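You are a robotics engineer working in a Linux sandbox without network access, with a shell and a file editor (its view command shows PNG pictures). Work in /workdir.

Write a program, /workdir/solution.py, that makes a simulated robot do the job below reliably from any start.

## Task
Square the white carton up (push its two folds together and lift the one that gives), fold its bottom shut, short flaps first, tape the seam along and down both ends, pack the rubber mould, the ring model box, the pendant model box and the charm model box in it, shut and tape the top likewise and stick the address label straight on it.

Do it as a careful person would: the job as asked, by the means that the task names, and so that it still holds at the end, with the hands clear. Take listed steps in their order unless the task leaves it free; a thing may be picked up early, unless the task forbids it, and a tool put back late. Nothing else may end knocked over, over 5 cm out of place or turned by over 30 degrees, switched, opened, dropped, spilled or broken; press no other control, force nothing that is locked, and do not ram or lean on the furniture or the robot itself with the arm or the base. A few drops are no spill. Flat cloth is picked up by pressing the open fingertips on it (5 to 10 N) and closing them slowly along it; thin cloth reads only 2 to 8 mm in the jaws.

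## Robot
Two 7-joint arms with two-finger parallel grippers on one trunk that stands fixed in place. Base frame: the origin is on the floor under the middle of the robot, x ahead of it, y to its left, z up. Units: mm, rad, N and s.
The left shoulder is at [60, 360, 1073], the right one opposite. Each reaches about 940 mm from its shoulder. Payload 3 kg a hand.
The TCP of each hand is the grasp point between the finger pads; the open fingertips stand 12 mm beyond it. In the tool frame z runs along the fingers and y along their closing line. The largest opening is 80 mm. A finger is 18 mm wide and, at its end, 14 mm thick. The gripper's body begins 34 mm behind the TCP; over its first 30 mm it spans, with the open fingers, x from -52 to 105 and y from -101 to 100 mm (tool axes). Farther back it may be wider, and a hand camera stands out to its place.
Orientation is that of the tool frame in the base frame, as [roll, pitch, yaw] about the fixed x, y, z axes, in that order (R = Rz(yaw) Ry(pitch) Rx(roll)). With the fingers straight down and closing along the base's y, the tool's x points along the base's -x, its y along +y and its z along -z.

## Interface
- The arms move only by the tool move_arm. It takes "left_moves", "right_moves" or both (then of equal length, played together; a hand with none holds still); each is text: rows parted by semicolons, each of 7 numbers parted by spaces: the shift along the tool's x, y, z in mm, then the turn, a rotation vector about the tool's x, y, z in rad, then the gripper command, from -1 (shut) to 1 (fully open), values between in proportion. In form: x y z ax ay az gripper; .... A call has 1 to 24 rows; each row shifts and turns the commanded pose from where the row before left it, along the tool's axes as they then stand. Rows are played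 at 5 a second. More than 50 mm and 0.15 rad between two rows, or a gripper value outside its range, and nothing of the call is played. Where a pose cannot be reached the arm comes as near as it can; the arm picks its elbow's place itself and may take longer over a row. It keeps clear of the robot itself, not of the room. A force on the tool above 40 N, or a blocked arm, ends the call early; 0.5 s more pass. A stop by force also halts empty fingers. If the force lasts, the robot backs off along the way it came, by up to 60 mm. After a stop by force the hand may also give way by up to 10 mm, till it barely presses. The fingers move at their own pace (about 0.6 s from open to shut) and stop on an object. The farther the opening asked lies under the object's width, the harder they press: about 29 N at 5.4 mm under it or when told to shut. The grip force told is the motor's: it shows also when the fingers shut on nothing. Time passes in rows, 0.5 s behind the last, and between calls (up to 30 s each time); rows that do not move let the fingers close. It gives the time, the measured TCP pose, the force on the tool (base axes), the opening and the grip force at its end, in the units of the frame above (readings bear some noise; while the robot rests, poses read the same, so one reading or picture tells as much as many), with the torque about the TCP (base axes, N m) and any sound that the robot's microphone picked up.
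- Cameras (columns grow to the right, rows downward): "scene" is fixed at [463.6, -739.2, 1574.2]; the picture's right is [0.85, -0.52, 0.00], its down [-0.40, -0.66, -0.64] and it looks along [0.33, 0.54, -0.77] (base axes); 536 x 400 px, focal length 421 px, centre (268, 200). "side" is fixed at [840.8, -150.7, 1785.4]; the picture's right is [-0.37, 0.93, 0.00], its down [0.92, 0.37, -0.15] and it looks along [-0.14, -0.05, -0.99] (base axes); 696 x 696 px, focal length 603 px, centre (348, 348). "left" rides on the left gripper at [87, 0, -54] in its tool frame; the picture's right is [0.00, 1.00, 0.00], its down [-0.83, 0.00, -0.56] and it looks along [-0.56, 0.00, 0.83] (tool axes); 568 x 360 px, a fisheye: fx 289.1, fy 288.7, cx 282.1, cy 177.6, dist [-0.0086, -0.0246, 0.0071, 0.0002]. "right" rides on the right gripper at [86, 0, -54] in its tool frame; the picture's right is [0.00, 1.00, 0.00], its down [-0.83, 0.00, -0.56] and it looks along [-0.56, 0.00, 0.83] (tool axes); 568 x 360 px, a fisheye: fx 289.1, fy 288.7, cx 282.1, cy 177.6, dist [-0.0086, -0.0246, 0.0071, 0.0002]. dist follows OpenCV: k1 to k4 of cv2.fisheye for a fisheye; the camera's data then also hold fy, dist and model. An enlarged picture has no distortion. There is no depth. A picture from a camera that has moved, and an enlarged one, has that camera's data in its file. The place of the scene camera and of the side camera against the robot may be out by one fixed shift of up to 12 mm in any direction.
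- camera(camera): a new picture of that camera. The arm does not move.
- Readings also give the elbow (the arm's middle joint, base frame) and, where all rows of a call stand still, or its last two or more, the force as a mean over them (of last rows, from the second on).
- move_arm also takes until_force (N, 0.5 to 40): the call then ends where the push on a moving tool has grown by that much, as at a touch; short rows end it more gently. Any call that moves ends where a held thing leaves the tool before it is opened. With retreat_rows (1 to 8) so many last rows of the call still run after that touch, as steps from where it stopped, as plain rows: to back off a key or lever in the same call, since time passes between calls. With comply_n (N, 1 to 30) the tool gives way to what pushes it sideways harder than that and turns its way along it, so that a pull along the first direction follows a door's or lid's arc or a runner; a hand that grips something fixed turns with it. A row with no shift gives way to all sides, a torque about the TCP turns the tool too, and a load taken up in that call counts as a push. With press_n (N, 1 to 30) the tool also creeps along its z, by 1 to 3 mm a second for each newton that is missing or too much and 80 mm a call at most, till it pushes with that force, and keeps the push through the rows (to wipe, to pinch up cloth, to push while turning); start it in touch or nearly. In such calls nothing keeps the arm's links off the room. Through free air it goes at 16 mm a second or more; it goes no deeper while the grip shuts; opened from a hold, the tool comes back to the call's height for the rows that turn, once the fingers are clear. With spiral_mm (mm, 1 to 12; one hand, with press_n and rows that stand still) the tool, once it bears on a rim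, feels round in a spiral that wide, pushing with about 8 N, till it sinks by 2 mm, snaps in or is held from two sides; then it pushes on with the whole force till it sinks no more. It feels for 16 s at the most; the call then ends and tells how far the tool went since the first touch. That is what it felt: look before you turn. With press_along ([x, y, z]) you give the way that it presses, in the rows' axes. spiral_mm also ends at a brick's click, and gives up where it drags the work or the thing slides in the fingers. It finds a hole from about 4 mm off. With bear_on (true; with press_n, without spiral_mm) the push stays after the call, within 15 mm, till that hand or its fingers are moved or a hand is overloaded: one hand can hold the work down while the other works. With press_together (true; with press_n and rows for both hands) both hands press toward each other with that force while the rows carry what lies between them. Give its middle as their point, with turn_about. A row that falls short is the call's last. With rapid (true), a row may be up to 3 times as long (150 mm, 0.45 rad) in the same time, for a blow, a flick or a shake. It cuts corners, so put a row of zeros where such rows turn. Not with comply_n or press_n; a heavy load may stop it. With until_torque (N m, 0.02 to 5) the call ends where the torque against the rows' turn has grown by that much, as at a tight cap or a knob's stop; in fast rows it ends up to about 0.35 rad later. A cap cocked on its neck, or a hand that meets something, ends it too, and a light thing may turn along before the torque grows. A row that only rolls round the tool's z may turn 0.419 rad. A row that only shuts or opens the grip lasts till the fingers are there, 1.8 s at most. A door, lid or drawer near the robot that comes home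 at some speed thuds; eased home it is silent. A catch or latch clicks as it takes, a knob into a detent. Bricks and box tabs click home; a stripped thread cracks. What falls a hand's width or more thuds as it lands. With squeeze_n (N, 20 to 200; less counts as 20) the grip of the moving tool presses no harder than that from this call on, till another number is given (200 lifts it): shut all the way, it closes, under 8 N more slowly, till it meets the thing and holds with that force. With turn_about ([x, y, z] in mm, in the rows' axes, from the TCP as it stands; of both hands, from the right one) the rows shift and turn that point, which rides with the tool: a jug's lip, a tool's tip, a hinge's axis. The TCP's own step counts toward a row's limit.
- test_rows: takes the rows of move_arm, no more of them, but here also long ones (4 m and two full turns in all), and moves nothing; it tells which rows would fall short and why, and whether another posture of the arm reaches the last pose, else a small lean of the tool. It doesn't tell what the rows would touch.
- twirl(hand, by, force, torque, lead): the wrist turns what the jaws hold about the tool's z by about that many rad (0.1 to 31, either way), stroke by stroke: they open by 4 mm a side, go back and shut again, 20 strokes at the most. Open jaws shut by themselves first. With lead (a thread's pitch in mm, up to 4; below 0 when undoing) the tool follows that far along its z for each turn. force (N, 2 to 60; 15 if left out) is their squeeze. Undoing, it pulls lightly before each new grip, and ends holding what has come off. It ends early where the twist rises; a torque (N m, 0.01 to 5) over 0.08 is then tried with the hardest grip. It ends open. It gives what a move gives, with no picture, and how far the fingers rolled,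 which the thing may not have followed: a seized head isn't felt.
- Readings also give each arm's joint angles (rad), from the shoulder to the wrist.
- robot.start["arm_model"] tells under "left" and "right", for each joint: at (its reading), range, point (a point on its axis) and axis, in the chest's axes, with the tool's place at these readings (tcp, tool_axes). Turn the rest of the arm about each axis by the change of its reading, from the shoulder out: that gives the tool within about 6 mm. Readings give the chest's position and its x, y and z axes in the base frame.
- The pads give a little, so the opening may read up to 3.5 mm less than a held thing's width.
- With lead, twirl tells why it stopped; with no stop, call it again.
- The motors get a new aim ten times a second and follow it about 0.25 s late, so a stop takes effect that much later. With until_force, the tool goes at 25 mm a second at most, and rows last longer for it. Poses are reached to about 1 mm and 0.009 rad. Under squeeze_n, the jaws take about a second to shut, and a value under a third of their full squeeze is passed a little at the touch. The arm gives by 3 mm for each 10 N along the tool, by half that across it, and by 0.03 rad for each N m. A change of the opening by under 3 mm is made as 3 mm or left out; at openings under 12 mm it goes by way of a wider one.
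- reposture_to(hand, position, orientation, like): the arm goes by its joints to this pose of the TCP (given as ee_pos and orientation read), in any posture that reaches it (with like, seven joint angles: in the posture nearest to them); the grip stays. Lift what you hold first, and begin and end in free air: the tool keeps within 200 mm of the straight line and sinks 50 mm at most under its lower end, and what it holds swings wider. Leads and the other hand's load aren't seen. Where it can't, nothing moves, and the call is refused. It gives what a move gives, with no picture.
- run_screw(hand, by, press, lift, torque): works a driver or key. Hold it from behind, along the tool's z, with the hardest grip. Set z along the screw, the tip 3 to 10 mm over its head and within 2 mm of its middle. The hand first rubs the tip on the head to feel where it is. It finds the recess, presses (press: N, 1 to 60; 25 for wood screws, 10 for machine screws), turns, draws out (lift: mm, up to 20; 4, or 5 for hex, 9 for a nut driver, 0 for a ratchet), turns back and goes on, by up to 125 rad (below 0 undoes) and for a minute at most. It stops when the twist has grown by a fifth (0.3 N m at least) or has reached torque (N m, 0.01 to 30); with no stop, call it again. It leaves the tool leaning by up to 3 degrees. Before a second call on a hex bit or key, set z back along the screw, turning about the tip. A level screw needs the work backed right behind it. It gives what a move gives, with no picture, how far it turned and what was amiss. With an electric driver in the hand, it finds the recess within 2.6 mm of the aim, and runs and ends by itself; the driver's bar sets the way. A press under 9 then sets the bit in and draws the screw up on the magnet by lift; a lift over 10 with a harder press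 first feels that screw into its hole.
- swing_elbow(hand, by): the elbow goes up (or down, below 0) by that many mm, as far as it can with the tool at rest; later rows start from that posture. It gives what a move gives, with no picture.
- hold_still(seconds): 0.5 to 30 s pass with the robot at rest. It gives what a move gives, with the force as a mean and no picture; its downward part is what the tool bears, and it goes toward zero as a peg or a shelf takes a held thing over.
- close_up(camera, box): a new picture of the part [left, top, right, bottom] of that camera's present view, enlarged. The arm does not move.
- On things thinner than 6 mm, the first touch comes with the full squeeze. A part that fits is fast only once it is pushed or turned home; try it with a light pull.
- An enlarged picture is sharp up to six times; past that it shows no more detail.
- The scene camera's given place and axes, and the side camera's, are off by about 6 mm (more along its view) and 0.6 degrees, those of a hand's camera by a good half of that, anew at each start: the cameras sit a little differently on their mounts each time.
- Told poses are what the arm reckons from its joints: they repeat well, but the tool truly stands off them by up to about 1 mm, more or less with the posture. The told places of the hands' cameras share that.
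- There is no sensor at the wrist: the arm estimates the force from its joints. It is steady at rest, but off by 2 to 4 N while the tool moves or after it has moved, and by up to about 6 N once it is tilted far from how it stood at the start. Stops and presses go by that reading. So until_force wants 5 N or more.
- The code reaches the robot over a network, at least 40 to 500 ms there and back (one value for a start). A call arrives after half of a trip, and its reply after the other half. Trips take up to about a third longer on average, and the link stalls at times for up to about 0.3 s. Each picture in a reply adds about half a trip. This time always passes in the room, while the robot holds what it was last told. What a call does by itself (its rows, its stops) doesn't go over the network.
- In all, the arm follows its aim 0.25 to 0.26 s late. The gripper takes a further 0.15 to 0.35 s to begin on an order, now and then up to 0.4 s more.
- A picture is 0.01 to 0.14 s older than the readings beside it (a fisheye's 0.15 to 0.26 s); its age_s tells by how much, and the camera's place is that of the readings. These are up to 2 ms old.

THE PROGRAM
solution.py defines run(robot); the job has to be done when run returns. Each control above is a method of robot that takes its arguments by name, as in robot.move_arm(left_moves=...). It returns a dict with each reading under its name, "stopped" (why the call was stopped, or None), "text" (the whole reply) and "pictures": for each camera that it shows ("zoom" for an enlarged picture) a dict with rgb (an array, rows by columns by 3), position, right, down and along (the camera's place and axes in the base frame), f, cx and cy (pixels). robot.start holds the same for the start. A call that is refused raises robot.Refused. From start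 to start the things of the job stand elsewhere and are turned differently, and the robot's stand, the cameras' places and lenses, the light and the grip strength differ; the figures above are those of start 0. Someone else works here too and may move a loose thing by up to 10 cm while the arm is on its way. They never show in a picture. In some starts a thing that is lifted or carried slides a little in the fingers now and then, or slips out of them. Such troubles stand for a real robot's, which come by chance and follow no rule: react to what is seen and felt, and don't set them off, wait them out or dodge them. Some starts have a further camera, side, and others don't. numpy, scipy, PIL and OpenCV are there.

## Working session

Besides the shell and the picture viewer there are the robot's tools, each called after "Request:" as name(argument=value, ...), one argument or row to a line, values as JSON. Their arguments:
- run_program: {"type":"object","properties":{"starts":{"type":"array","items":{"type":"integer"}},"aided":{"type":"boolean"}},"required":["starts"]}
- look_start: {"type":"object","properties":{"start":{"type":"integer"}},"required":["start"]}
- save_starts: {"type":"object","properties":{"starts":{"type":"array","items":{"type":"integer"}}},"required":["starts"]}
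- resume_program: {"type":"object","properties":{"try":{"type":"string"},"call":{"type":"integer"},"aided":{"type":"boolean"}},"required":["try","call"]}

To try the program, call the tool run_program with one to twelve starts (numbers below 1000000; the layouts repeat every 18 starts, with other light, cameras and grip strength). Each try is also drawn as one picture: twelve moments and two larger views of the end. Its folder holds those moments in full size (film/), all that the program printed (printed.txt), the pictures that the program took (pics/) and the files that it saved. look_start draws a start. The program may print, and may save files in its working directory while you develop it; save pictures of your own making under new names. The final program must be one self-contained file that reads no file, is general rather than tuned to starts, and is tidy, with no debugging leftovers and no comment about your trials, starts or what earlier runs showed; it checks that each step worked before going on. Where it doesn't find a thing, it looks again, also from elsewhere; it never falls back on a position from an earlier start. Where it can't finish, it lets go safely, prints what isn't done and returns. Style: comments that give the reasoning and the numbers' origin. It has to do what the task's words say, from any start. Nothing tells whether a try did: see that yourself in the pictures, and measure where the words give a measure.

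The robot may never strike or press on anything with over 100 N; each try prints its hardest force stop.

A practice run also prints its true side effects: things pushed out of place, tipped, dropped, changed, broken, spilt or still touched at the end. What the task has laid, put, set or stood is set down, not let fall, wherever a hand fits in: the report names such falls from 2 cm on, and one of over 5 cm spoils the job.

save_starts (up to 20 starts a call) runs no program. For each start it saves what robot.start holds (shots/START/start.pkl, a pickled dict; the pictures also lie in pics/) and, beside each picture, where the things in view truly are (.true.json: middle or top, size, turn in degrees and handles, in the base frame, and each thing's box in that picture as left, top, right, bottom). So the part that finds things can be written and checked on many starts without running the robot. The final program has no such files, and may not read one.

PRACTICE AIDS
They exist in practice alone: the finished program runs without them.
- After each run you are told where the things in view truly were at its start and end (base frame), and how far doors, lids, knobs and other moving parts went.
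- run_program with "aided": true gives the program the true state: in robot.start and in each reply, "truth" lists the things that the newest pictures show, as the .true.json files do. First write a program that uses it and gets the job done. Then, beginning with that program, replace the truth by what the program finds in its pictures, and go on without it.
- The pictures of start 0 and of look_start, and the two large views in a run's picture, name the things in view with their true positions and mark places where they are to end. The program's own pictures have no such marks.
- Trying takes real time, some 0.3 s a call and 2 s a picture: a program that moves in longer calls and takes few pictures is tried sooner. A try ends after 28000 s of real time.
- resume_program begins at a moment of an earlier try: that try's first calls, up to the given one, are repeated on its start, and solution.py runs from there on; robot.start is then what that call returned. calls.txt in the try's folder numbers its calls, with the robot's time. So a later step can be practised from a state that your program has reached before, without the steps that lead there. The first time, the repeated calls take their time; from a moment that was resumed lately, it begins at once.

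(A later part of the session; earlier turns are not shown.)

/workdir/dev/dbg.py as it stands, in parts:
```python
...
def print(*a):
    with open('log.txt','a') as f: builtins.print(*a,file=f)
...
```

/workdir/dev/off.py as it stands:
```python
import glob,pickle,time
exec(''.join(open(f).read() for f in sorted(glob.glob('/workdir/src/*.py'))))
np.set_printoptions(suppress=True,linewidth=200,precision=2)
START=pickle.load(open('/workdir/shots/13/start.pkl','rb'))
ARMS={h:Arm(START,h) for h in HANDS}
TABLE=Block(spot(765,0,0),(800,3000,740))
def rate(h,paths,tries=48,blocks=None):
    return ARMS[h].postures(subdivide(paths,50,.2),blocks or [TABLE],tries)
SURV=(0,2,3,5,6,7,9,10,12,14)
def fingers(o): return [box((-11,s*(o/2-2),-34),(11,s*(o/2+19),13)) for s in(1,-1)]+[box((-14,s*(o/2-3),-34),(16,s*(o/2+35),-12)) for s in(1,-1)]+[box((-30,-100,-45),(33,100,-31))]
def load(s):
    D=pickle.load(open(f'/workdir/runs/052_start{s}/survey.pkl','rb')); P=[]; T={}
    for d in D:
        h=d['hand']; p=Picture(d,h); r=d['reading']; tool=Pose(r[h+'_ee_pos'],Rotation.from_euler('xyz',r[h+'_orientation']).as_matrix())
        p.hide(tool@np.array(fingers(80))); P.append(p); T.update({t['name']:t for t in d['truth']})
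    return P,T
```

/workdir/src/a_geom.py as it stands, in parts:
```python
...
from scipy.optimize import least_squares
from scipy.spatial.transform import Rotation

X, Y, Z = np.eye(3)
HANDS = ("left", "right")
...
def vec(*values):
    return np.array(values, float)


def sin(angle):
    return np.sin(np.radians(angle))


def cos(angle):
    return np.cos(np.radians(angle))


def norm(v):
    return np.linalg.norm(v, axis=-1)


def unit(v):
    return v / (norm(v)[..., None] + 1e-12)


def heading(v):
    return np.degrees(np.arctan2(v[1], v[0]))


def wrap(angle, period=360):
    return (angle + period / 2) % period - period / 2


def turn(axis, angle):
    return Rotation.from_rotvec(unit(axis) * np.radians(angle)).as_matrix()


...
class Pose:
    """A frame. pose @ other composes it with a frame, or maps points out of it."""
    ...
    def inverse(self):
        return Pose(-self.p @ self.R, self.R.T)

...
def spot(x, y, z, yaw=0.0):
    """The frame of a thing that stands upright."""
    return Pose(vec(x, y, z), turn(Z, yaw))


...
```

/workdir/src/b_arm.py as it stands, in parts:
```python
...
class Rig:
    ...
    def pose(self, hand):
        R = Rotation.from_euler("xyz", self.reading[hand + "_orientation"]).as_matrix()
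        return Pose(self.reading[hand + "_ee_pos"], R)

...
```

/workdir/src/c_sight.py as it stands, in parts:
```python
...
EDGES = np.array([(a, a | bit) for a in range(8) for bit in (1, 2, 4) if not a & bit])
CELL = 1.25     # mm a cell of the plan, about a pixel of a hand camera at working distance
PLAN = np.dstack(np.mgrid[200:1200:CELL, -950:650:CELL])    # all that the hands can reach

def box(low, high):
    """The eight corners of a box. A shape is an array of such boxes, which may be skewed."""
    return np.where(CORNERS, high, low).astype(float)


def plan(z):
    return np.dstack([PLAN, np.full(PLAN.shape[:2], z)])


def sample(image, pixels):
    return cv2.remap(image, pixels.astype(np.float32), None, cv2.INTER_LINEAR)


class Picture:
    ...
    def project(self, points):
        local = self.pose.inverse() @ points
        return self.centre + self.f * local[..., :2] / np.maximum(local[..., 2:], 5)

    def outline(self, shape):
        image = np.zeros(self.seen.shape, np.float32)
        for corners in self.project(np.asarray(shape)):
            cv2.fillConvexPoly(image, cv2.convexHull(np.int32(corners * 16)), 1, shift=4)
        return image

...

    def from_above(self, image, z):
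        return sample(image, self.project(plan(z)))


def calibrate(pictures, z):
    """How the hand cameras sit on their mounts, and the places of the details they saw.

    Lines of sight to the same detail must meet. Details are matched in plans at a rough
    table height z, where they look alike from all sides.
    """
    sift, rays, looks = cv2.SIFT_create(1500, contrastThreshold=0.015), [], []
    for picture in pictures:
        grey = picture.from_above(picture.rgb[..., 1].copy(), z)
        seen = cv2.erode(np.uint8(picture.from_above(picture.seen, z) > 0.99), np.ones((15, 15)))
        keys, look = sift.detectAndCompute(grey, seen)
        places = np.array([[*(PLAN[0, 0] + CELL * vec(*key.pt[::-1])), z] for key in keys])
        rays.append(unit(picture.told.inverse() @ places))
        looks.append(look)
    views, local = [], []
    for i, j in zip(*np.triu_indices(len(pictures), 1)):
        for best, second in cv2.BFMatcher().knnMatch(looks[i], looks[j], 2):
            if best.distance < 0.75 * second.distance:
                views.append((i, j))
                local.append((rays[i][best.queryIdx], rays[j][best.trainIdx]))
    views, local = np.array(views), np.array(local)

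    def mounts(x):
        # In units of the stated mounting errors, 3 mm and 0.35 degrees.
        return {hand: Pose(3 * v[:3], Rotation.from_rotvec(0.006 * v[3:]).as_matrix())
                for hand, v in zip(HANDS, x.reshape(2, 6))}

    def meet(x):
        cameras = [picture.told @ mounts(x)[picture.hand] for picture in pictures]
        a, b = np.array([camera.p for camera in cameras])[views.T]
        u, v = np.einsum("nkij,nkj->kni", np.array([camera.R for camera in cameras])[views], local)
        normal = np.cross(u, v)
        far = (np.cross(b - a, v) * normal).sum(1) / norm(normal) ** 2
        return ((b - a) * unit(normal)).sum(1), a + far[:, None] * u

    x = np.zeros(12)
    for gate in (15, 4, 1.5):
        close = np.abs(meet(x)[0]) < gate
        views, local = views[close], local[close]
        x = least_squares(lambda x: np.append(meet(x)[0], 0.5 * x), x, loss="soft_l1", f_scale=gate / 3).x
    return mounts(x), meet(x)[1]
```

```bash
cd /workdir && cat > tmp/v3.py <<'E'
exec(open('/workdir/dev/off.py').read())
CAL=pickle.load(open('tmp/cal.pkl','rb')); import collections
S=collections.defaultdict(list)
for s in SURV:
    P,T=load(s)
    def fr(n): t=T[n]; return spot(*t['centre'][:2],740,t['yaw'])
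    ring=lambda a,b,z: np.array([(x*a,y*b,z) for x,y in((1,1),(1,-1),(-1,1),(-1,-1),(0,1),(0,-1))])
    pts={'carton':fr('white carton')@np.vstack([ring(80,100,8),ring(40,30,8)]),'mould':fr('rubber mould')@ring(18,26,21),'ring':fr('ring model box')@ring(20,22,36),'pend':fr('pendant model box')@ring(28,20,30),'charm':fr('charm model box')@ring(24,18.5,30),'label':fr('address label')@ring(34,50,75),'feeder':fr('address label')@np.array([(x,y,75) for x in(-50,50) for y in(0,30,60)])}
    if 'red tape gun' in T: pts['gun']=fr('red tape gun')@np.array([(x,-19,44) for x in(-130,-100,-70)]); pts['roll']=fr('red tape gun')@np.array([(34+45*cos(a),9+45*sin(a),54) for a in(0,90,180)])
    for h in HANDS:
        Q=[p for p in P if p.hand==h]
        for p in Q: p.pose=p.told@Pose(*CAL[s][0][h])
        c=T['white carton']['centre'] ; near=(abs(PLAN[...,0]-c[0]-50)<170)&(abs(PLAN[...,1]+200)<500)
        px=np.vstack([p.from_above(p.rgb,740)[near&(p.from_above(p.seen,740)>.99)] for p in Q]).astype(float)
        tb=np.median(px[px[:,0]>1.4*px[:,2]],0); S['tb'].append(tb)
        br=px[(px[:,0]>1.3*px[:,2])&(px[:,0]>px[:,1])]; S['table'].append(br[::200]/tb)
        for n,X3 in pts.items():
            for p in Q:
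                uv=p.project(X3)[None]; ok=sample(p.seen,uv)[0]>.99; S[n].append(sample(p.rgb,uv)[0][ok]/tb)
print(np.array(S.pop('tb')).astype(int).tolist())
for n,v in S.items():
    v=np.log(np.vstack(v)+.01); print('%-7s'%n,'r-g',np.percentile(v[:,0]-v[:,1],[3,10,50,90,97]),'b-g',np.percentile(v[:,2]-v[:,1],[3,10,50,90,97]),'g',np.percentile(v[:,1],[3,10,50,90,97]))
E
python3 tmp/v3.py
```

```text
Traceback (most recent call last):
  File "/workdir/tmp/v3.py", line 8, in <module>
    pts={'carton':fr('white carton')@np.vstack([ring(80,100,8),ring(40,30,8)]),'mould':fr('rubber mould')@ring(18,26,21),'ring':fr('ring model box')@ring(20,22,36),'pend':fr('pendant model box')@ring(28,20,30),'charm':fr('charm model box')@ring(24,18.5,30),'label':fr('address label')@ring(34,50,75),'feeder':fr('address label')@np.array([(x,y,75) for x in(-50,50) for y in(0,30,60)])}
                  ~~^^^^^^^^^^^^^^^^
  File "/workdir/tmp/v3.py", line 6, in fr
    def fr(n): t=T[n]; return spot(*t['centre'][:2],740,t['yaw'])
                 ~^^^
KeyError: 'white carton'
```

```bash
cd /workdir && python3 - <<'E'
s=open('dev/off.py').read()
s=s.replace("P=[]; T={}\n","P=[]; T=truth(s)\n").replace("def load(s):","""def truth(s):
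    import json
    T={t['name']:t for f in glob.glob(f'/workdir/shots/{s%18}/pics/*.true.json') for t in json.load(open(f))['things']}
    if s%18==7: T['white carton']=dict(centre=[744,-300,742],yaw=-127)
    return T
def load(s):""")
open('dev/off.py','w').write(s)
E
python3 tmp/v3.py
```

```text
[[108, 87, 64], [129, 99, 69], [144, 110, 81], [150, 114, 83], [120, 94, 70], [107, 85, 63], [133, 100, 72], [151, 111, 75], [180, 139, 100], [177, 137, 96], [140, 108, 72], [137, 105, 71], [122, 91, 66], [145, 109, 78], [115, 89, 62], [107, 79, 54], [117, 93, 65], [139, 107, 73], [127, 100, 73], [139, 103, 74]]
table   r-g [-0.08 -0.04 -0.01  0.09  0.6 ] b-g [-0.52 -0.06  0.    0.08  0.19] g [-0.72 -0.32  0.01  0.17  0.24]
carton  r-g [-0.27 -0.27 -0.25 -0.24 -0.23] b-g [0.26 0.27 0.3  0.33 0.33] g [0.51 0.58 0.71 0.8  0.85]
mould   r-g [-0.8  -0.79 -0.75 -0.67 -0.5 ] b-g [-0.15 -0.14 -0.11 -0.08 -0.01] g [0.23 0.28 0.39 0.48 0.53]
ring    r-g [0.35 0.46 0.58 0.65 0.68] b-g [0.13 0.17 0.25 0.29 0.31] g [-0.61 -0.52 -0.39 -0.23 -0.17]
pend    r-g [-0.65 -0.63 -0.57 -0.36 -0.26] b-g [0.47 0.6  0.76 0.81 0.83] g [-0.42 -0.24 -0.07  0.05  0.23]
charm   r-g [-0.17 -0.13 -0.08 -0.05 -0.04] b-g [-0.64 -0.6  -0.5  -0.27 -0.08] g [0.24 0.32 0.5  0.6  0.64]
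label   r-g [-0.29 -0.28 -0.26 -0.24 -0.22] b-g [0.26 0.28 0.32 0.35 0.37] g [0.46 0.59 0.79 0.9  0.95]
feeder  r-g [-0.34 -0.33 -0.3  -0.24 -0.19] b-g [0.26 0.31 0.37 0.41 0.42] g [-0.56 -0.45 -0.33 -0.22 -0.16]
gun     r-g [0.27 0.4  0.64 0.72 0.75] b-g [0.08 0.12 0.2  0.27 0.31] g [-0.55 -0.47 -0.3  -0.05  0.07]
roll    r-g [0.09 0.12 0.15 0.19 0.29] b-g [-0.63 -0.6  -0.51 -0.29 -0.2 ] g [-0.07  0.03  0.14  0.25  0.31]
```

```bash
cd /workdir && python3 - <<'E'
s=open('src/c_sight.py').read()
s=s.replace('''

def box(low, high):''','''
# Colours as log(red / green) and log(blue / green), less the same of the bench top,
# which takes out each camera's exposure and colour cast.
HUES = {"bench": (0, 0), "grey": (-0.26, 0.32), "green": (-0.75, -0.11), "red": (0.6, 0.23),
        "blue": (-0.57, 0.76), "yellow": (-0.08, -0.5), "tape": (0.15, -0.5)}


def box(low, high):''')
s=s.replace('''    def from_above(self, image, z):
        return sample(image, self.project(plan(z)))
''','''    def from_above(self, image, z):
        return sample(image, self.project(plan(z)))

    def sort_colours(self, bench):
        """Shares each pixel out among the colours; grey is white where it outshines the bench."""
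        light = np.log((cv2.GaussianBlur(np.float32(self.rgb), (0, 0), 0.6) + 2) / np.float32(bench + 2))
        hue = light[..., ::2] - light[..., 1:2]
        shares = softmax([-30 * ((hue - np.float32(h)) ** 2).sum(-1) for h in HUES.values()], axis=0)
        self.colours = dict(zip(HUES, shares))
        self.colours["white"] = self.colours["grey"] * expit(15 * light[..., 1])
        self.colours["dark"] = self.colours["grey"] - self.colours["white"]

    def border(self, shape, colour, reach):
        """Where a colour ends, sought within reach (mm) across a shape's outline.

        Gives the share of the outline in view, and for it the outward normals (mm a pixel),
        the pixels found, and whether they are a clear border.
        """
        pixels = self.project(rim(shape))
        normal = np.zeros_like(pixels) + unit(pixels[:, -1:] - pixels[:, :1])[..., ::-1] * (1, -1)
        inside = self.outline(shape)
        sense = sample(inside, pixels - 2.5 * normal) - sample(inside, pixels + 2.5 * normal)
        used = (np.abs(sense) > 0.9) & (sample(cv2.erode(self.seen, np.ones((9, 9))), pixels) > 0.99)
        pixels, normal = pixels[used], (normal * np.sign(sense)[..., None])[used]
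        if not used.any():
            return used, normal, pixels, used[used]
        scale = norm(shape.mean((0, 1)) - self.pose.p) / self.f
        steps = np.arange(-int(reach / scale) - 4, int(reach / scale) + 5)
        line = pixels[:, None] + steps[:, None] * normal[:, None]
        profile = np.where(sample(self.seen, line) > 0.99, sample(self.colours[colour], line), np.nan)
        windows = np.lib.stride_tricks.sliding_window_view(profile, 7, axis=1)
        drop = np.nan_to_num(windows @ vec(0, 0.5, 0.5, 0, -0.3, -0.35, -0.35))
        best = np.arange(len(drop)), (drop - 0.2 * np.abs(steps[3:-3]) / steps[-1]).argmax(1)
        fall = np.nan_to_num(np.maximum(-np.diff(windows[best][:, 1:-1]), 0)) + 1e-6
        offset = steps[best[1] + 3] + fall @ (np.arange(4) - 1.5) / fall.sum(1)
        return used, normal * scale, pixels + offset[:, None] * normal, drop[best] > 0.35


def rim(shape):
    """Points along each edge of a shape."""
    ends = shape[:, EDGES].reshape(-1, 2, 3)
    return np.linspace(ends[:, 0], ends[:, 1], 14, axis=1)[:, 1:-1]


def fit(model, guess, spread, pictures, colour, reach):
    """Varies the numbers of model(numbers), a shape, till its outline lies on a colour's border.

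    spread tells how far each number may be off. Gives them and the share of the outline that fits.
    """
    def misses(change):
        points = rim(model(guess + change * spread))
        return np.concatenate([((picture.project(points[used]) - found) * normal).sum(1)
                               for picture, (used, normal, found, _) in zip(pictures, borders)])

    change = np.zeros(len(guess))
    for within in np.geomspace(reach, 3, 5):
        borders = [picture.border(model(guess + change * spread), colour, within) for picture in pictures]
        clear = np.concatenate([border[3] for border in borders])
        change = least_squares(lambda c: np.append(misses(c)[clear], 2 * c), change,
                               loss="cauchy", f_scale=within / 3).x
    return guess + change * spread, (clear & (np.abs(misses(change)) < 2.5)).sum() / (len(clear) + 5)


def locate(shape, guess, pictures, colour, reach=12, rise=0):
    """Fits the pose of a shape that stands upright, its height within rise."""
    numbers, share = fit(lambda v: spot(*v) @ shape, vec(*guess.p, guess.yaw),
                         vec(reach, reach, rise, reach), pictures, colour, reach)
    return spot(*numbers), share


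def colour_plan(pictures, colour, z):
    """For each cell of the plan at a height, the share of the views that show a colour there."""
    both = sum(picture.from_above(np.dstack([picture.colours[colour] * picture.seen, picture.seen]), z)
               for picture in pictures)
    return both[..., 0] / (both[..., 1] + 0.1)


def patches(mask):
    """The rectangles round the patches of a plan, as middle, (length, width) and heading."""
    mask = cv2.morphologyEx(np.uint8(mask), cv2.MORPH_CLOSE, np.ones((5, 5)))
    for contour in cv2.findContours(mask, cv2.RETR_EXTERNAL, cv2.CHAIN_APPROX_SIMPLE)[0]:
        middle, size, yaw = cv2.minAreaRect(np.float32(PLAN[contour[:, 0, 1], contour[:, 0, 0]]))
        yield middle, np.sort(size)[::-1], wrap(yaw + 90 * (size[1] > size[0]), 180)


def search(shape, pictures, colour, z):
    """The patches of a colour about as large as a shape's top, as its poses, likeliest first."""
    size = np.ptp(shape, (0, 1))[:2]
    found = patches(colour_plan(pictures, colour, z + shape[..., 2].max()) > 0.55)
    # Sides and blur make a patch larger than the top, by some 10 mm.
    misfits = sorted((norm(np.log((seen + 5) / (size + 10))), *middle, z, yaw) for middle, seen, yaw in found)
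    return [spot(*place) for misfit, *place in misfits if misfit < 0.7]
''')
s=s.replace('''def calibrate(pictures, z):
    """How the hand cameras sit on their mounts, and the places of the details they saw.

    Lines of sight to the same detail must meet. Details are matched in plans at a rough
    table height z, where they look alike from all sides.
    """
''','''def shared_details(pictures, z):
    """Pairs of pictures that show the same detail, and their lines of sight to it.

    Details are matched in plans at a rough bench height z, where they look alike from all sides.
    """
''').replace('''    views, local = np.array(views), np.array(local)

''','''    return np.array(views), np.array(local)


def calibrate(pictures, views, local, rise=None):
    """How the hand cameras sit on their mounts, and the places of the details they share.

    Lines of sight to a detail must meet. That says little about the height of it all;
    rise tells by how much a touch has found it higher.
    """
''').replace('''    return mounts(x), meet(x)[1]
''','''    if rise is not None:
        level = meet(x)[1][:, 2] + rise
        x = least_squares(lambda x: np.r_[meet(x)[0], 0.5 * x, 30 * np.median(meet(x)[1][:, 2] - level)], x).x
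    return mounts(x), meet(x)[1]
''')
open('src/c_sight.py','w').write(s)
s=open('src/a_geom.py').read()
s=s.replace('import Rotation\n','import Rotation\nfrom scipy.special import expit, softmax\n')
open('src/a_geom.py','w').write(s)
E
cat > tmp/v4.py <<'E'
exec(open('/workdir/dev/off.py').read())
def brick(l,w,h): return box((-l/2,-w/2,0),(l/2,w/2,h))[None]
ITEMS={'rubber mould':('green',brick(66,48,21),90,180),'ring model box':('red',brick(52,52,36),0,90),'pendant model box':('blue',brick(70,48,30),0,180),'charm model box':('yellow',brick(60,45,30),0,180),
'white carton':('white',brick(361,246,10),0,180),'red tape gun':('red',box((-64.5,-11,14),(64.5,11,44))[None],0,180),'address label':('white',box((-57,-38,74.5),(57,38,75))[None],90,180)}
for s in SURV:
    P,T=load(s); t=time.time(); D=shared_details(P,740); M,pts=calibrate(P,*D)
    for h in HANDS:
        Q=[p for p in P if p.hand==h]; px=np.vstack([p.rgb[p.seen>.99] for p in Q]).astype(float); tb=np.median(px[px[:,0]>1.4*px[:,2]],0)
        for p in Q: p.pose=p.told@M[h]; p.sort_colours(tb)
    z=np.percentile(pts[:,2],5)-10; c,sh=ITEMS['white carton'][:2]
    f,q=locate(sh,search(sh,P,c,z)[0],P,c,20,20); M,pts=calibrate(P,*D,740-f.p[2])
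    for p in P: p.pose=p.told@M[p.hand]
    o=[]
    for n,(c,sh,dy,per) in ITEMS.items():
        if n not in T: continue
        G=[g for g in search(sh,P,c,740) if g.p[1]<430]; t0=spot(*T[n]['centre'][:2],740,T[n]['yaw']+dy)
        if not G: o.append(n+' none'); continue
        g,q=locate(sh,G[0],P,c,12,5*(c=='white')); e=t0.inverse()@g; d=e.p if n[0] in 'wa' or 'gun' in n else g.p-t0.p
        o.append('%s%d %.1f %.1f%s a%.1f q%.2f'%(n[:2],len(G),*d[:2],' z%.1f'%d[2] if c=='white' else '',wrap(e.yaw,per),q))
    print(s,'%.0fs z%.1f'%(time.time()-t,f.p[2]),'|'.join(o))
    L=pts[(pts[:,2]>765)&(pts[:,0]>T['white carton']['centre'][0]+100)&(pts[:,1]<300)&(norm(pts[:,:2]-T['address label']['centre'][:2])>110)&(pts[:,1]>-600)]
    r=least_squares(lambda v:v[0]+v[1]*(L[:,1]+200)+v[2]*(L[:,2]-740)-L[:,0],[np.median(L[:,0])-30,0,.5],loss='soft_l1'); r=least_squares(lambda v:v[0]+v[1]*(L[:,1]+200)+v[2]*(L[:,2]-740)-L[:,0],r.x,loss='cauchy'); I=L[abs(r.fun)<3]; print('   leaf',r.x,len(I),len(L),I.min(0).round(),I.max(0).round())
E
python3 tmp/v4.py
```

```text
0 8s z739.1 ru1 0.4 -0.1 a0.3 q0.79|ri2 0.6 0.1 a1.7 q0.64|pe1 1.3 2.2 a4.1 q0.40|ch1 0.6 -1.3 a-1.0 q0.75|wh3 77.5 -1.9 z-0.3 a0.1 q0.54|red tape gun none|ad2 -0.4 -1.3 z2.4 a-0.9 q0.58
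   leaf [870.55  -0.22   0.47] 36 104 [ 903. -512.  769.] [ 977. -173.  897.]
2 8s z746.5 ru1 1.1 0.4 a-0.5 q0.81|ri2 0.6 1.1 a1.4 q0.69|pe1 1.1 -1.5 a0.3 q0.50|ch1 0.7 0.6 a0.6 q0.69|wh3 77.0 1.0 z-0.6 a0.1 q0.50|re1 -88.9 -15.5 a4.0 q0.48|ad2 1.0 -1.6 z2.1 a0.3 q0.76
   leaf [814.59   0.07   0.51] 104 386 [ 817. -482.  766.] [913.  48. 927.]
3 7s z719.1 ru1 0.7 -0.3 a0.3 q0.33|ri2 -4.0 2.2 a-0.2 q0.25|pe1 2.4 -7.1 a-1.4 q0.35|charm model box none|wh1 76.8 0.4 z19.6 a-0.5 q0.39|re1 -85.6 -29.4 a-1.2 q0.24|ad3 35.1 6.0 z4.6 a-89.0 q0.21
   leaf [793.91   0.06   0.51] 103 419 [ 804. -423.  772.] [900. -25. 955.]
5 8s z740.9 ru2 0.5 1.0 a0.2 q0.81|ri2 1.0 0.7 a0.7 q0.74|pe1 1.6 4.8 a-6.7 q0.41|ch1 1.8 1.9 a0.7 q0.81|wh2 77.5 2.0 z0.2 a0.3 q0.49|re1 -87.7 -17.1 a-0.2 q0.73|ad1 1.5 -0.5 z2.8 a-0.4 q0.59
   leaf [873.58  -0.08   0.57] 96 230 [ 891. -406.  769.] [976. -98. 906.]
6 7s z741.2 ru1 -1.4 0.9 a0.7 q0.77|ri2 -1.7 1.2 a-0.6 q0.68|pe1 1.5 -1.0 a1.5 q0.35|ch1 -0.6 0.7 a-0.9 q0.74|wh2 75.0 -3.9 z0.5 a-0.8 q0.48|re1 -86.5 -16.0 a3.2 q0.43|ad1 -2.9 0.9 z3.9 a-0.4 q0.59
   leaf [857.04   0.08   0.6 ] 160 293 [ 863. -355.  766.] [953.  -8. 902.]
7 7s z740.6 ru2 1.1 1.0 a-0.3 q0.79|ri2 1.4 0.2 a-0.3 q0.66|pe1 1.2 0.7 a-5.9 q0.44|ch1 1.4 0.8 a-0.5 q0.75|wh2 76.5 -1.1 z0.1 a-0.2 q0.52|ad1 0.5 0.2 z3.0 a0.6 q0.61
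   leaf [1018.15    0.02    0.5 ] 34 67 [1030. -464.  768.] [1059. -185.  825.]
9 8s z738.8 ru1 -0.1 -0.3 a-0.1 q0.60|ri2 -0.1 0.8 a-0.4 q0.64|pe1 3.0 -0.5 a-1.4 q0.35|charm model box none|wh1 77.1 1.7 z-0.2 a0.4 q0.59|re1 -86.4 -15.4 a1.0 q0.60|ad2 0.7 0.0 z3.1 a-0.5 q0.69
   leaf [672.59  -0.34   1.56] 30 247 [ 627. -496.  767.] [904.  76. 895.]
10 7s z748.8 ru1 -2.3 -1.5 a0.9 q0.65|ri1 177.9 -398.6 a28.2 q0.13|pe1 -1.7 2.7 a1.2 q0.38|charm model box none|wh3 76.8 -4.4 z-2.0 a0.1 q0.52|re1 -88.7 -1.2 a18.0 q0.25|ad2 -2.8 0.4 z1.8 a-0.2 q0.61
   leaf [798.45   0.04   0.57] 140 269 [ 815. -340.  774.] [902.  -7. 919.]
12 7s z741.1 ru1 -0.5 -0.5 a-0.1 q0.57|ri2 -0.1 0.5 a-1.5 q0.68|pe1 -0.2 0.5 a-0.3 q0.46|ch1 0.1 -1.1 a-0.7 q0.78|wh2 78.9 -1.8 z0.0 a0.3 q0.57|re1 -88.3 -17.5 a-1.2 q0.76|ad2 -0.3 -0.4 z2.3 a-1.0 q0.69
   leaf [853.09  -0.03   0.58] 107 282 [ 873. -383.  769.] [958. -22. 910.]
14 8s z742.1 ru1 0.6 -0.1 a0.1 q0.71|ri2 -0.3 -0.2 a0.2 q0.60|pe1 1.6 0.7 a4.9 q0.37|ch1 1.0 -0.3 a-0.8 q0.77|white carton none|re2 -87.3 -20.1 a0.4 q0.46|ad2 0.0 -1.5 z3.6 a0.0 q0.78
   leaf [809.61  -0.     0.6 ] 116 284 [ 829. -461.  776.] [ 903. -119.  896.]
```

```bash
cd /workdir && cat >> dev/off.py <<'E'
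PAL={'bench':(40,70,110),'white':(255,255,255),'dark':(60,60,60),'green':(0,200,0),'red':(0,0,255),'blue':(255,60,0),'yellow':(0,255,255),'tape':(0,130,255)}
def classes(p): return np.uint8(sum(p.colours[k][...,None]*np.array(v) for k,v in PAL.items())*p.seen[...,None])
E
cat > tmp/v5.py <<'E'
exec(open('/workdir/dev/off.py').read())
CAL=pickle.load(open('tmp/cal.pkl','rb')); ims=[]
for s,k in((10,2),(14,4),(6,2),(0,6)):
    P,T=load(s); p=P[k]; Q=[q for q in P if q.hand==p.hand]; px=np.vstack([q.rgb[q.seen>.99] for q in Q]).astype(float); tb=np.median(px[px[:,0]>1.4*px[:,2]],0); print(tb)
    p.sort_colours(tb); ims.append(np.hstack([p.rgb[::-1,::-1,::-1][130:490,40:800],classes(p)[::-1,::-1][130:490,40:800]]))
cv2.imwrite('tmp/m.png',np.vstack(ims))
E
python3 tmp/v5.py
```

```text
[120.  93.  67.]
[136. 102.  72.]
[171. 133.  96.]
[129.  98.  69.]
```

View /workdir/tmp/m.png

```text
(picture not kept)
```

```bash
cd /workdir && python3 - <<'E'
s=open('src/c_sight.py').read()
s=s.replace('''"blue": (-0.57, 0.76), "yellow": (-0.08, -0.5), "tape": (0.15, -0.5)}''','''"blue": (-0.57, 0.76), "amber": (0.04, -0.5)}''')
s=s.replace('''        self.colours["white"] = self.colours["grey"] * expit(15 * light[..., 1])
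''','''        # A blurred border passes through other hues on its way to the bench's.
        for name in ("green", "red", "blue"):
            self.colours[name] = np.minimum(cv2.dilate(self.colours[name], np.ones((5, 5))), 1 - shares[0])
        self.colours["white"] = self.colours["grey"] * expit(15 * light[..., 1])
''')
s=s.replace('''        points = rim(model(guess + change * spread))
        return np.concatenate([((picture.project(points[used]) - found) * normal).sum(1)
                               for picture, (used, normal, found, _) in zip(pictures, borders)])

    change = np.zeros(len(guess))
''','''        points = rim(model(numbers(change)))
        return change[-1] / 2 + np.concatenate([
            ((picture.project(points[used]) - found) * normal).sum(1)
            for picture, (used, normal, found, _) in zip(pictures, borders)])

    # One more number lets the outline swell, as blur makes it do.
    change = np.zeros(len(guess) + 1)
''').replace('''    def misses(change):''','''    def numbers(change):
        return guess + change[:-1] * spread

    def misses(change):''').replace("picture.border(model(guess + change * spread), colour","picture.border(model(numbers(change)), colour").replace("return guess + change * spread, (clear","return numbers(change), (clear")
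s=s[:s.index('def colour_plan(')]+'''def colour_plan(pictures, z, *colours):
    """For every other cell of the plan at a height, the share of views that show such colours."""
    both = 0
    for picture in pictures:
        shown = np.dstack([sum(picture.colours[name] for name in colours) * picture.seen, picture.seen])
        both += sample(shown, picture.project(plan(z, 2)))
    return both[..., 0] / (both[..., 1] + 0.1)


def search(shape, pictures, colour, z, free):
    """The pose at which a shape's top best covers a colour, with bench or floor round it."""
    half = np.ptp(shape, (0, 1))[:2] / 2
    inner = colour_plan(pictures, z + shape[..., 2].max(), colour) * free
    outer = colour_plan(pictures, z + shape[..., 2].max(), "bench", "dark")
    cells = int((norm(half) + 20) / CELL / 2)
    grid = 2 * CELL * np.dstack(np.mgrid[-cells:cells + 1, -cells:cells + 1])
    found = []
    for yaw in range(-90, 90, 6):
        beyond = (np.abs(grid @ turn(Z, yaw)[:2, :2]) - half).max(-1)
        top, ring = beyond < 0, np.abs(beyond - 9) < 5
        score = cv2.filter2D(inner, -1, top / top.sum()) * cv2.filter2D(outer, -1, ring / ring.sum())
        found.append((score.max(), *plan(z, 2).reshape(-1, 3)[score.argmax()], yaw))
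    return spot(*max(found)[1:]), max(found)[0]


'''
s=s.replace('''def plan(z):
    return np.dstack([PLAN, np.full(PLAN.shape[:2], z)])''','''def plan(z, stride=1):
    return np.insert(PLAN[::stride, ::stride], 2, z, axis=2)''')
s=s.replace('''    def from_above(self, image, z):
        return sample(image, self.project(plan(z)))

''','').replace('''        grey = picture.from_above(picture.rgb[..., 1].copy(), z)
        seen = cv2.erode(np.uint8(picture.from_above(picture.seen, z) > 0.99), np.ones((15, 15)))
        keys, look = sift.detectAndCompute(grey, seen)''','''        pixels = picture.project(plan(z))
        seen = cv2.erode(np.uint8(sample(picture.seen, pixels) > 0.99), np.ones((15, 15)))
        keys, look = sift.detectAndCompute(sample(picture.rgb, pixels), seen)''')
open('src/c_sight.py','w').write(s)
E
cat > tmp/v4.py <<'E'
exec(open('/workdir/dev/off.py').read())
def brick(l,w,h): return box((-l/2,-w/2,0),(l/2,w/2,h))[None]
ITEMS={'white carton':('white',np.array([box((-179,-122,0),(30,122,8)),box((-80,-122,5),(179,122,12))]),0,180),'red tape gun':('red',box((-64.5,-11,14),(64.5,11,44))[None],0,180),'address label':('white',box((-57,-38,74.5),(57,38,75))[None],90,180),
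'rubber mould':('green',brick(66,48,21),90,180),'ring model box':('red',brick(52,52,36),0,90),'pendant model box':('blue',brick(70,48,30),0,180),'charm model box':('amber',brick(60,45,30),0,180)}
for s in SURV:
    P,T=load(s); t=time.time(); D=shared_details(P,740); M,pts=calibrate(P,*D)
    for h in HANDS:
        Q=[p for p in P if p.hand==h]; px=np.vstack([p.rgb[p.seen>.99] for p in Q]).astype(float); tb=np.median(px[px[:,0]>1.4*px[:,2]],0)
        for p in Q: p.pose=p.told@M[h]; p.sort_colours(tb)
    z=np.percentile(pts[:,2],5)-10; c,sh=ITEMS['white carton'][:2]
    f,q=locate(sh,search(sh,P,c,z,1)[0],P,c,20,20); M,pts=calibrate(P,*D,740-f.p[2])
    for p in P: p.pose=p.told@M[p.hand]
    o=[]
    for n,(c,sh,dy,per) in ITEMS.items():
        if n not in T: continue
        G,sc=search(sh,P,c,740,1); t0=spot(*T[n]['centre'][:2],740,T[n]['yaw']+dy)
        g,q=locate(sh,G,P,c,12,5); e=t0.inverse()@g; d=e.p if n[0] in 'wa' or 'gun' in n else g.p-t0.p
        o.append('%s %.1f %.1f z%.0f a%.1f s%d q%d'%(n[:2],*d,wrap(e.yaw,per),sc*100,q*100))
    print(s,'%.0fs z%.1f'%(time.time()-t,f.p[2]),'|'.join(o))
E
python3 tmp/v4.py
```

```text
Traceback (most recent call last):
  File "/workdir/tmp/v4.py", line 6, in <module>
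    P,T=load(s); t=time.time(); D=shared_details(P,740); M,pts=calibrate(P,*D)
                                  ^^^^^^^^^^^^^^
NameError: name 'shared_details' is not defined
```

```bash
cd /workdir && cat >> src/c_sight.py <<'E'
def shared_details(pictures, z):
    """Pairs of pictures that show the same detail, and their lines of sight to it.

    Details are matched in plans at a rough bench height z, where they look alike from all sides.
    """
    sift, rays, looks = cv2.SIFT_create(1500, contrastThreshold=0.015), [], []
    for picture in pictures:
        pixels = picture.project(plan(z))
        seen = cv2.erode(np.uint8(sample(picture.seen, pixels) > 0.99), np.ones((15, 15)))
        keys, look = sift.detectAndCompute(sample(picture.rgb, pixels), seen)
        places = np.array([[*(PLAN[0, 0] + CELL * vec(*key.pt[::-1])), z] for key in keys])
        rays.append(unit(picture.pose.inverse() @ places))
        looks.append(look)
    views, local = [], []
    for i, j in zip(*np.triu_indices(len(pictures), 1)):
        for best, second in cv2.BFMatcher().knnMatch(looks[i], looks[j], 2):
            if best.distance < 0.75 * second.distance:
                views.append((i, j))
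                local.append((rays[i][best.queryIdx], rays[j][best.trainIdx]))
    return np.array(views), np.array(local)


def calibrate(pictures, views, local, rise=None):
    """How the hand cameras sit on their mounts, and the places of the details they share.

    Lines of sight to a detail must meet. That says little about the height of it all;
    rise tells by how much a touch has found it higher.
    """
    def mounts(x):
        # In units of the stated mounting errors, 3 mm and 0.35 degrees.
        return {hand: Pose(3 * v[:3], Rotation.from_rotvec(0.006 * v[3:]).as_matrix())
                for hand, v in zip(HANDS, x.reshape(2, 6))}

    def meet(x):
        cameras = [picture.told @ mounts(x)[picture.hand] for picture in pictures]
        a, b = np.array([camera.p for camera in cameras])[views.T]
        u, v = np.einsum("nkij,nkj->kni", np.array([camera.R for camera in cameras])[views], local)
        normal = np.cross(u, v)
        far = (np.cross(b - a, v) * normal).sum(1) / norm(normal) ** 2
        return ((b - a) * unit(normal)).sum(1), a + far[:, None] * u

    x = np.zeros(12)
    for gate in (15, 4, 1.5):
        close = np.abs(meet(x)[0]) < gate
        views, local = views[close], local[close]
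        x = least_squares(lambda x: np.append(meet(x)[0], 0.5 * x), x, loss="soft_l1", f_scale=gate / 3).x
    if rise is not None:
        level = meet(x)[1][:, 2] + rise
        x = least_squares(lambda x: np.r_[meet(x)[0], 0.5 * x, 30 * np.median(meet(x)[1][:, 2] - level)], x).x
    return mounts(x), meet(x)[1]


E
(git --version >/dev/null 2>&1 && echo has git); mkdir -p bak && cp -r src bak/src_$(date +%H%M); python3 tmp/v4.py
```

```text
0 12s z738.3 wh 78.3 -1.2 z0 a0.1 s80 q69|re -86.8 -16.8 z1 a0.1 s49 q66|ad -0.4 -0.8 z1 a-0.5 s80 q90|ru 0.0 -0.0 z2 a0.1 s81 q86|ri -19.2 -634.2 z11 a30.9 s57 q18|pe -0.2 0.2 z2 a-0.0 s57 q86|ch 82.3 -854.2 z20 a-33.2 s51 q28
2 11s z742.1 wh 74.1 -0.5 z1 a-0.2 s88 q67|re -89.5 -17.7 z-2 a1.1 s57 q69|ad 1.3 -1.0 z2 a-0.2 s80 q92|ru 0.9 -0.0 z3 a-0.0 s85 q87|ri 118.8 -646.5 z9 a31.4 s58 q20|pe 0.4 -0.4 z3 a-0.1 s54 q78|ch 330.6 -604.9 z-7 a-45.4 s44 q12
3 11s z739.0 wh 76.4 0.2 z0 a-0.3 s82 q59|re -87.4 -19.2 z-1 a0.3 s60 q73|ad 0.3 0.1 z1 a-0.1 s75 q93|ru 0.2 -0.6 z1 a1.1 s85 q89|ri 89.1 -535.5 z7 a33.2 s57 q26|pe -0.2 0.2 z3 a0.1 s51 q74|ch 158.3 -685.8 z13 a-12.3 s38 q18
5 11s z739.9 wh 78.5 1.1 z0 a0.2 s84 q57|re -86.9 -17.4 z-0 a-0.4 s62 q72|ad 1.3 -0.5 z2 a0.1 s81 q90|ru 0.5 0.6 z2 a0.3 s85 q89|ri -63.9 -541.7 z7 a14.8 s56 q27|pe 1.0 0.8 z3 a-0.6 s59 q89|ch 5.9 -28.2 z-12 a-25.0 s36 q17
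6 11s z739.5 wh 73.3 -2.7 z-0 a-0.5 s84 q69|re -86.5 -16.8 z-1 a2.1 s51 q62|ad -0.9 0.3 z1 a-0.4 s77 q83|ru -1.3 -0.3 z2 a0.4 s86 q83|ri 78.5 -670.9 z4 a-16.7 s60 q20|pe -1.0 -0.1 z3 a0.6 s50 q72|ch 209.1 -554.0 z14 a-41.4 s41 q16
7 10s z739.0 wh 77.3 0.2 z-0 a-0.0 s87 q60|ad 0.9 1.0 z2 a0.2 s80 q93|ru 0.9 1.1 z3 a0.1 s82 q89|ri -89.0 -790.0 z10 a27.3 s61 q24|pe 1.0 0.2 z3 a0.2 s58 q90|ch 152.7 -685.0 z13 a8.7 s42 q15
9 11s z737.0 wh 75.1 0.5 z0 a0.1 s85 q71|re -85.3 -17.8 z-0 a0.4 s58 q72|ad 1.3 0.6 z2 a-0.0 s75 q91|ru 0.6 -1.1 z3 a0.7 s81 q80|ri 20.2 -727.4 z7 a-23.8 s60 q22|pe 0.3 0.1 z4 a1.3 s51 q69|ch 146.7 -739.7 z15 a25.3 s46 q28
10 11s z749.0 wh 78.7 -2.0 z-5 a0.3 s87 q63|re -87.1 -14.2 z-3 a1.5 s54 q54|ad -2.1 0.2 z-1 a0.1 s73 q78|ru -2.4 -1.5 z-0 a0.6 s79 q75|ri 28.2 -453.8 z3 a10.2 s59 q20|pe -1.5 -0.9 z1 a-0.7 s48 q74|ch 327.3 -550.1 z12 a-5.4 s47 q24
12 11s z741.5 wh 78.1 -0.7 z-0 a0.6 s80 q61|re -88.4 -16.4 z-0 a0.7 s60 q79|ad 0.6 0.1 z-1 a-0.2 s75 q90|ru -0.9 -0.7 z-0 a-0.1 s57 q59|ri 78.6 -659.9 z7 a-19.2 s59 q30|pe 0.1 -1.4 z0 a-0.1 s50 q70|ch 286.5 -544.1 z7 a-41.1 s41 q23
14 11s z744.3 wh 77.0 0.2 z0 a-0.0 s84 q51|re -86.2 -15.7 z2 a1.1 s54 q64|ad 1.4 -0.9 z-0 a0.4 s81 q95|ru 0.5 -0.9 z1 a0.2 s79 q92|ri 50.8 -755.6 z12 a27.1 s55 q20|pe -0.2 -0.9 z1 a0.0 s54 q84|ch 218.3 -809.8 z18 a-55.2 s48 q24
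```

```bash
cd /workdir && for r in 033 034 044; do echo "## $r"; awk '/^def run\(/{p=1} p' runs/${r}_start13/solution.py | cut -c1-330; done
```

```text
## 033
def run(robot):
    b=B(robot); look(b,cam='side'); m,u,w,th=sframe(b); print(m,u,th)
    H=m+48*Z; d=-w
    def edge(a,r): 
        R=lean(d,45,1)
        return H-76.7*d+r*(Z*cos(a)+d*sin(a))-R@[0,0,13],R
    b.rel('left',40*Z); b.go('left',*edge(-4,100)); b.go('left',*edge(-4,82)); b.st('free'); 
    for r in(78,76,74,72,70):
        b.go('left',*edge(-4,r)); b.st(r,['left'])
        if b.F('left')[2]>12: break
    for a in range(0,41,4):
        b.go('left',*edge(a,r),step=3); b.st(a); b.tr()
        if b.F('left')[2]>25: break
    look(b,'two',H,cam='side'); b.snap('left','l')
## 034
def run(robot):
    b=B(robot); look(b,cam='side'); m,u,w,th=sframe(b); print(m,u,th)
    H=m+48*Z
    def edge(d,a,r): 
        R=lean(d,45,1); e=lambda a: Z*cos(a)+d*sin(a)
        return H-76.7*d+r*e(a)-9*e(max(a,45))+9*e(45)+Z*np.interp(a,[45,90],[0,1])-R@[0,0,13],R
    b.rel('right',130*Z,step=15); b.rel('right',-100*w+40*Z); b.tr('out')
    for a0,a1 in((40,60),(60,80),(80,90),(90,95)):
        b.mv(left=[edge(-w,k,70) for k in np.linspace(a0,a1,5)],step=8); b.st(a1,['left']); b.tr()
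    b.mv(left=[edge(-w,k,72) for k in range(90,20,-10)]+[edge(-w,20,120),edge(-w,-30,200)]); b.tr('rel')
    b.go('right',*edge(w,-20,200),70) if 0 else None
    plan2(b,'right',[edge(w,0,130),edge(w,0,70),edge(w,90,70)]); b.grip('right',70); b.go('right',*edge(w,0,82)); b.go('right',*edge(w,0,70),step=4); b.st('edge',['right'])
    for a0,a1 in((0,20),(20,40),(40,60),(60,80),(80,95)):
        b.mv(right=[edge(w,k,70) for k in np.linspace(a0,a1,6)],step=8); b.st(a1,['right']); b.tr()
        assert ang(b,'front bottom flap')>a1-15
    b.mv(right=[edge(w,k,72) for k in range(90,20,-10)]+[edge(w,20,120),edge(w,-40,300)]); look(b,'rel',H,cam='side'); m,u,w,th=sframe(b); H=m+48*Z
    R=lean(u,35,1); P=H-60*u
    plan2(b,'left',[tip(P+100*Z,R),tip(P,R)]); b.grip('left',60)
    for z in(40,20,12,9):
        b.go('left',*tip(P+z*Z,R),step=8); b.st(z,['left']); b.tr()
    look(b,'shut',H,cam='side'); look(b,'shut',H)
## 044
def run(robot):
  try:
    rig=setup(robot); DBG['hop']=True; snap('side'); C=truecarton(-1); print(C.p,C.yaw)
    rig.room['carton']=Block(C,(217,157,176))
    rig.shift('left',80*Z); rig.aim['left']=rig.pose('left'); rig.travel('left',[Pose(vec(450,300,1150),lean(X,0))])
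    rig.shift('right',vec(-10,-10,110)); 
    rig.load['right']=np.array([(-184,-33,0,32),(-77,26,0,62),(-140,-10,0,35),(60,0,0,20),(100,0,0,20)],float)
    G=spot(680,-521,769,-9); P=G@Pose(vec(-42.5,-17.5,0),lean(X,0))
    rig.travel('right',[P+150*Z,P]); rig.go('right',P+10*Z); rig.go('right',P+-3*Z,until_force=6); st('gun'); rig.grip('right',60); rig.load['right']=None; rig.shift('right',150*Z); snap('right',more=['gun'])
    rig.room['gun']=Block(G,(310,125,60))
    paths={}
    for sg in(1,-1):
        for h,side in(('left',1),('right',-1)):
            pre=clasp(side,0,35,30,124)
            paths[h]=C@([pre+120*Z,pre,clasp(side,0,35,-3,124),clasp(side,0,35,-3,150)]+[clasp(side,0,t,-3,180) for t in(25,12,0)]+[clasp(side,sg*r,0,-3,180) for r in range(10,181,10)]+[clasp(side,180,t,-3,z) for t,z in((-10,150),(-20,120),(-30,90),(-30,52))])
        e=[rig.arms[h].postures(subdivide([paths[h]],50,.2),rig.room.values(),96)[1][0] for h in HANDS]; print(sg,e)
        if min(e)>0.15: break
    for h in HANDS: rig.travel(h,paths[h]); rig.grip(h,50)
    for i,j,step in((1,2,30),(2,3,6),(3,7,15),(7,16,20),(16,25,20),(25,28,15),(28,29,5)):
        rig.move({h:paths[h][i:j] for h in HANDS},step=step,angle=0.1); st(j); snap('side','f%d'%j if j in(16,29) else None,C.p+100*Z)
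    rig.move({h:C@[clasp(s,180,-30,30,52)] for h,s in(('left',1),('right',-1))},step=5)
    rig.move({h:C@[clasp(s,180,-30,70,200)] for h,s in(('left',1),('right',-1))}); snap('scene','end',C.p+100*Z)
  except Exception: print(traceback.format_exc())
```

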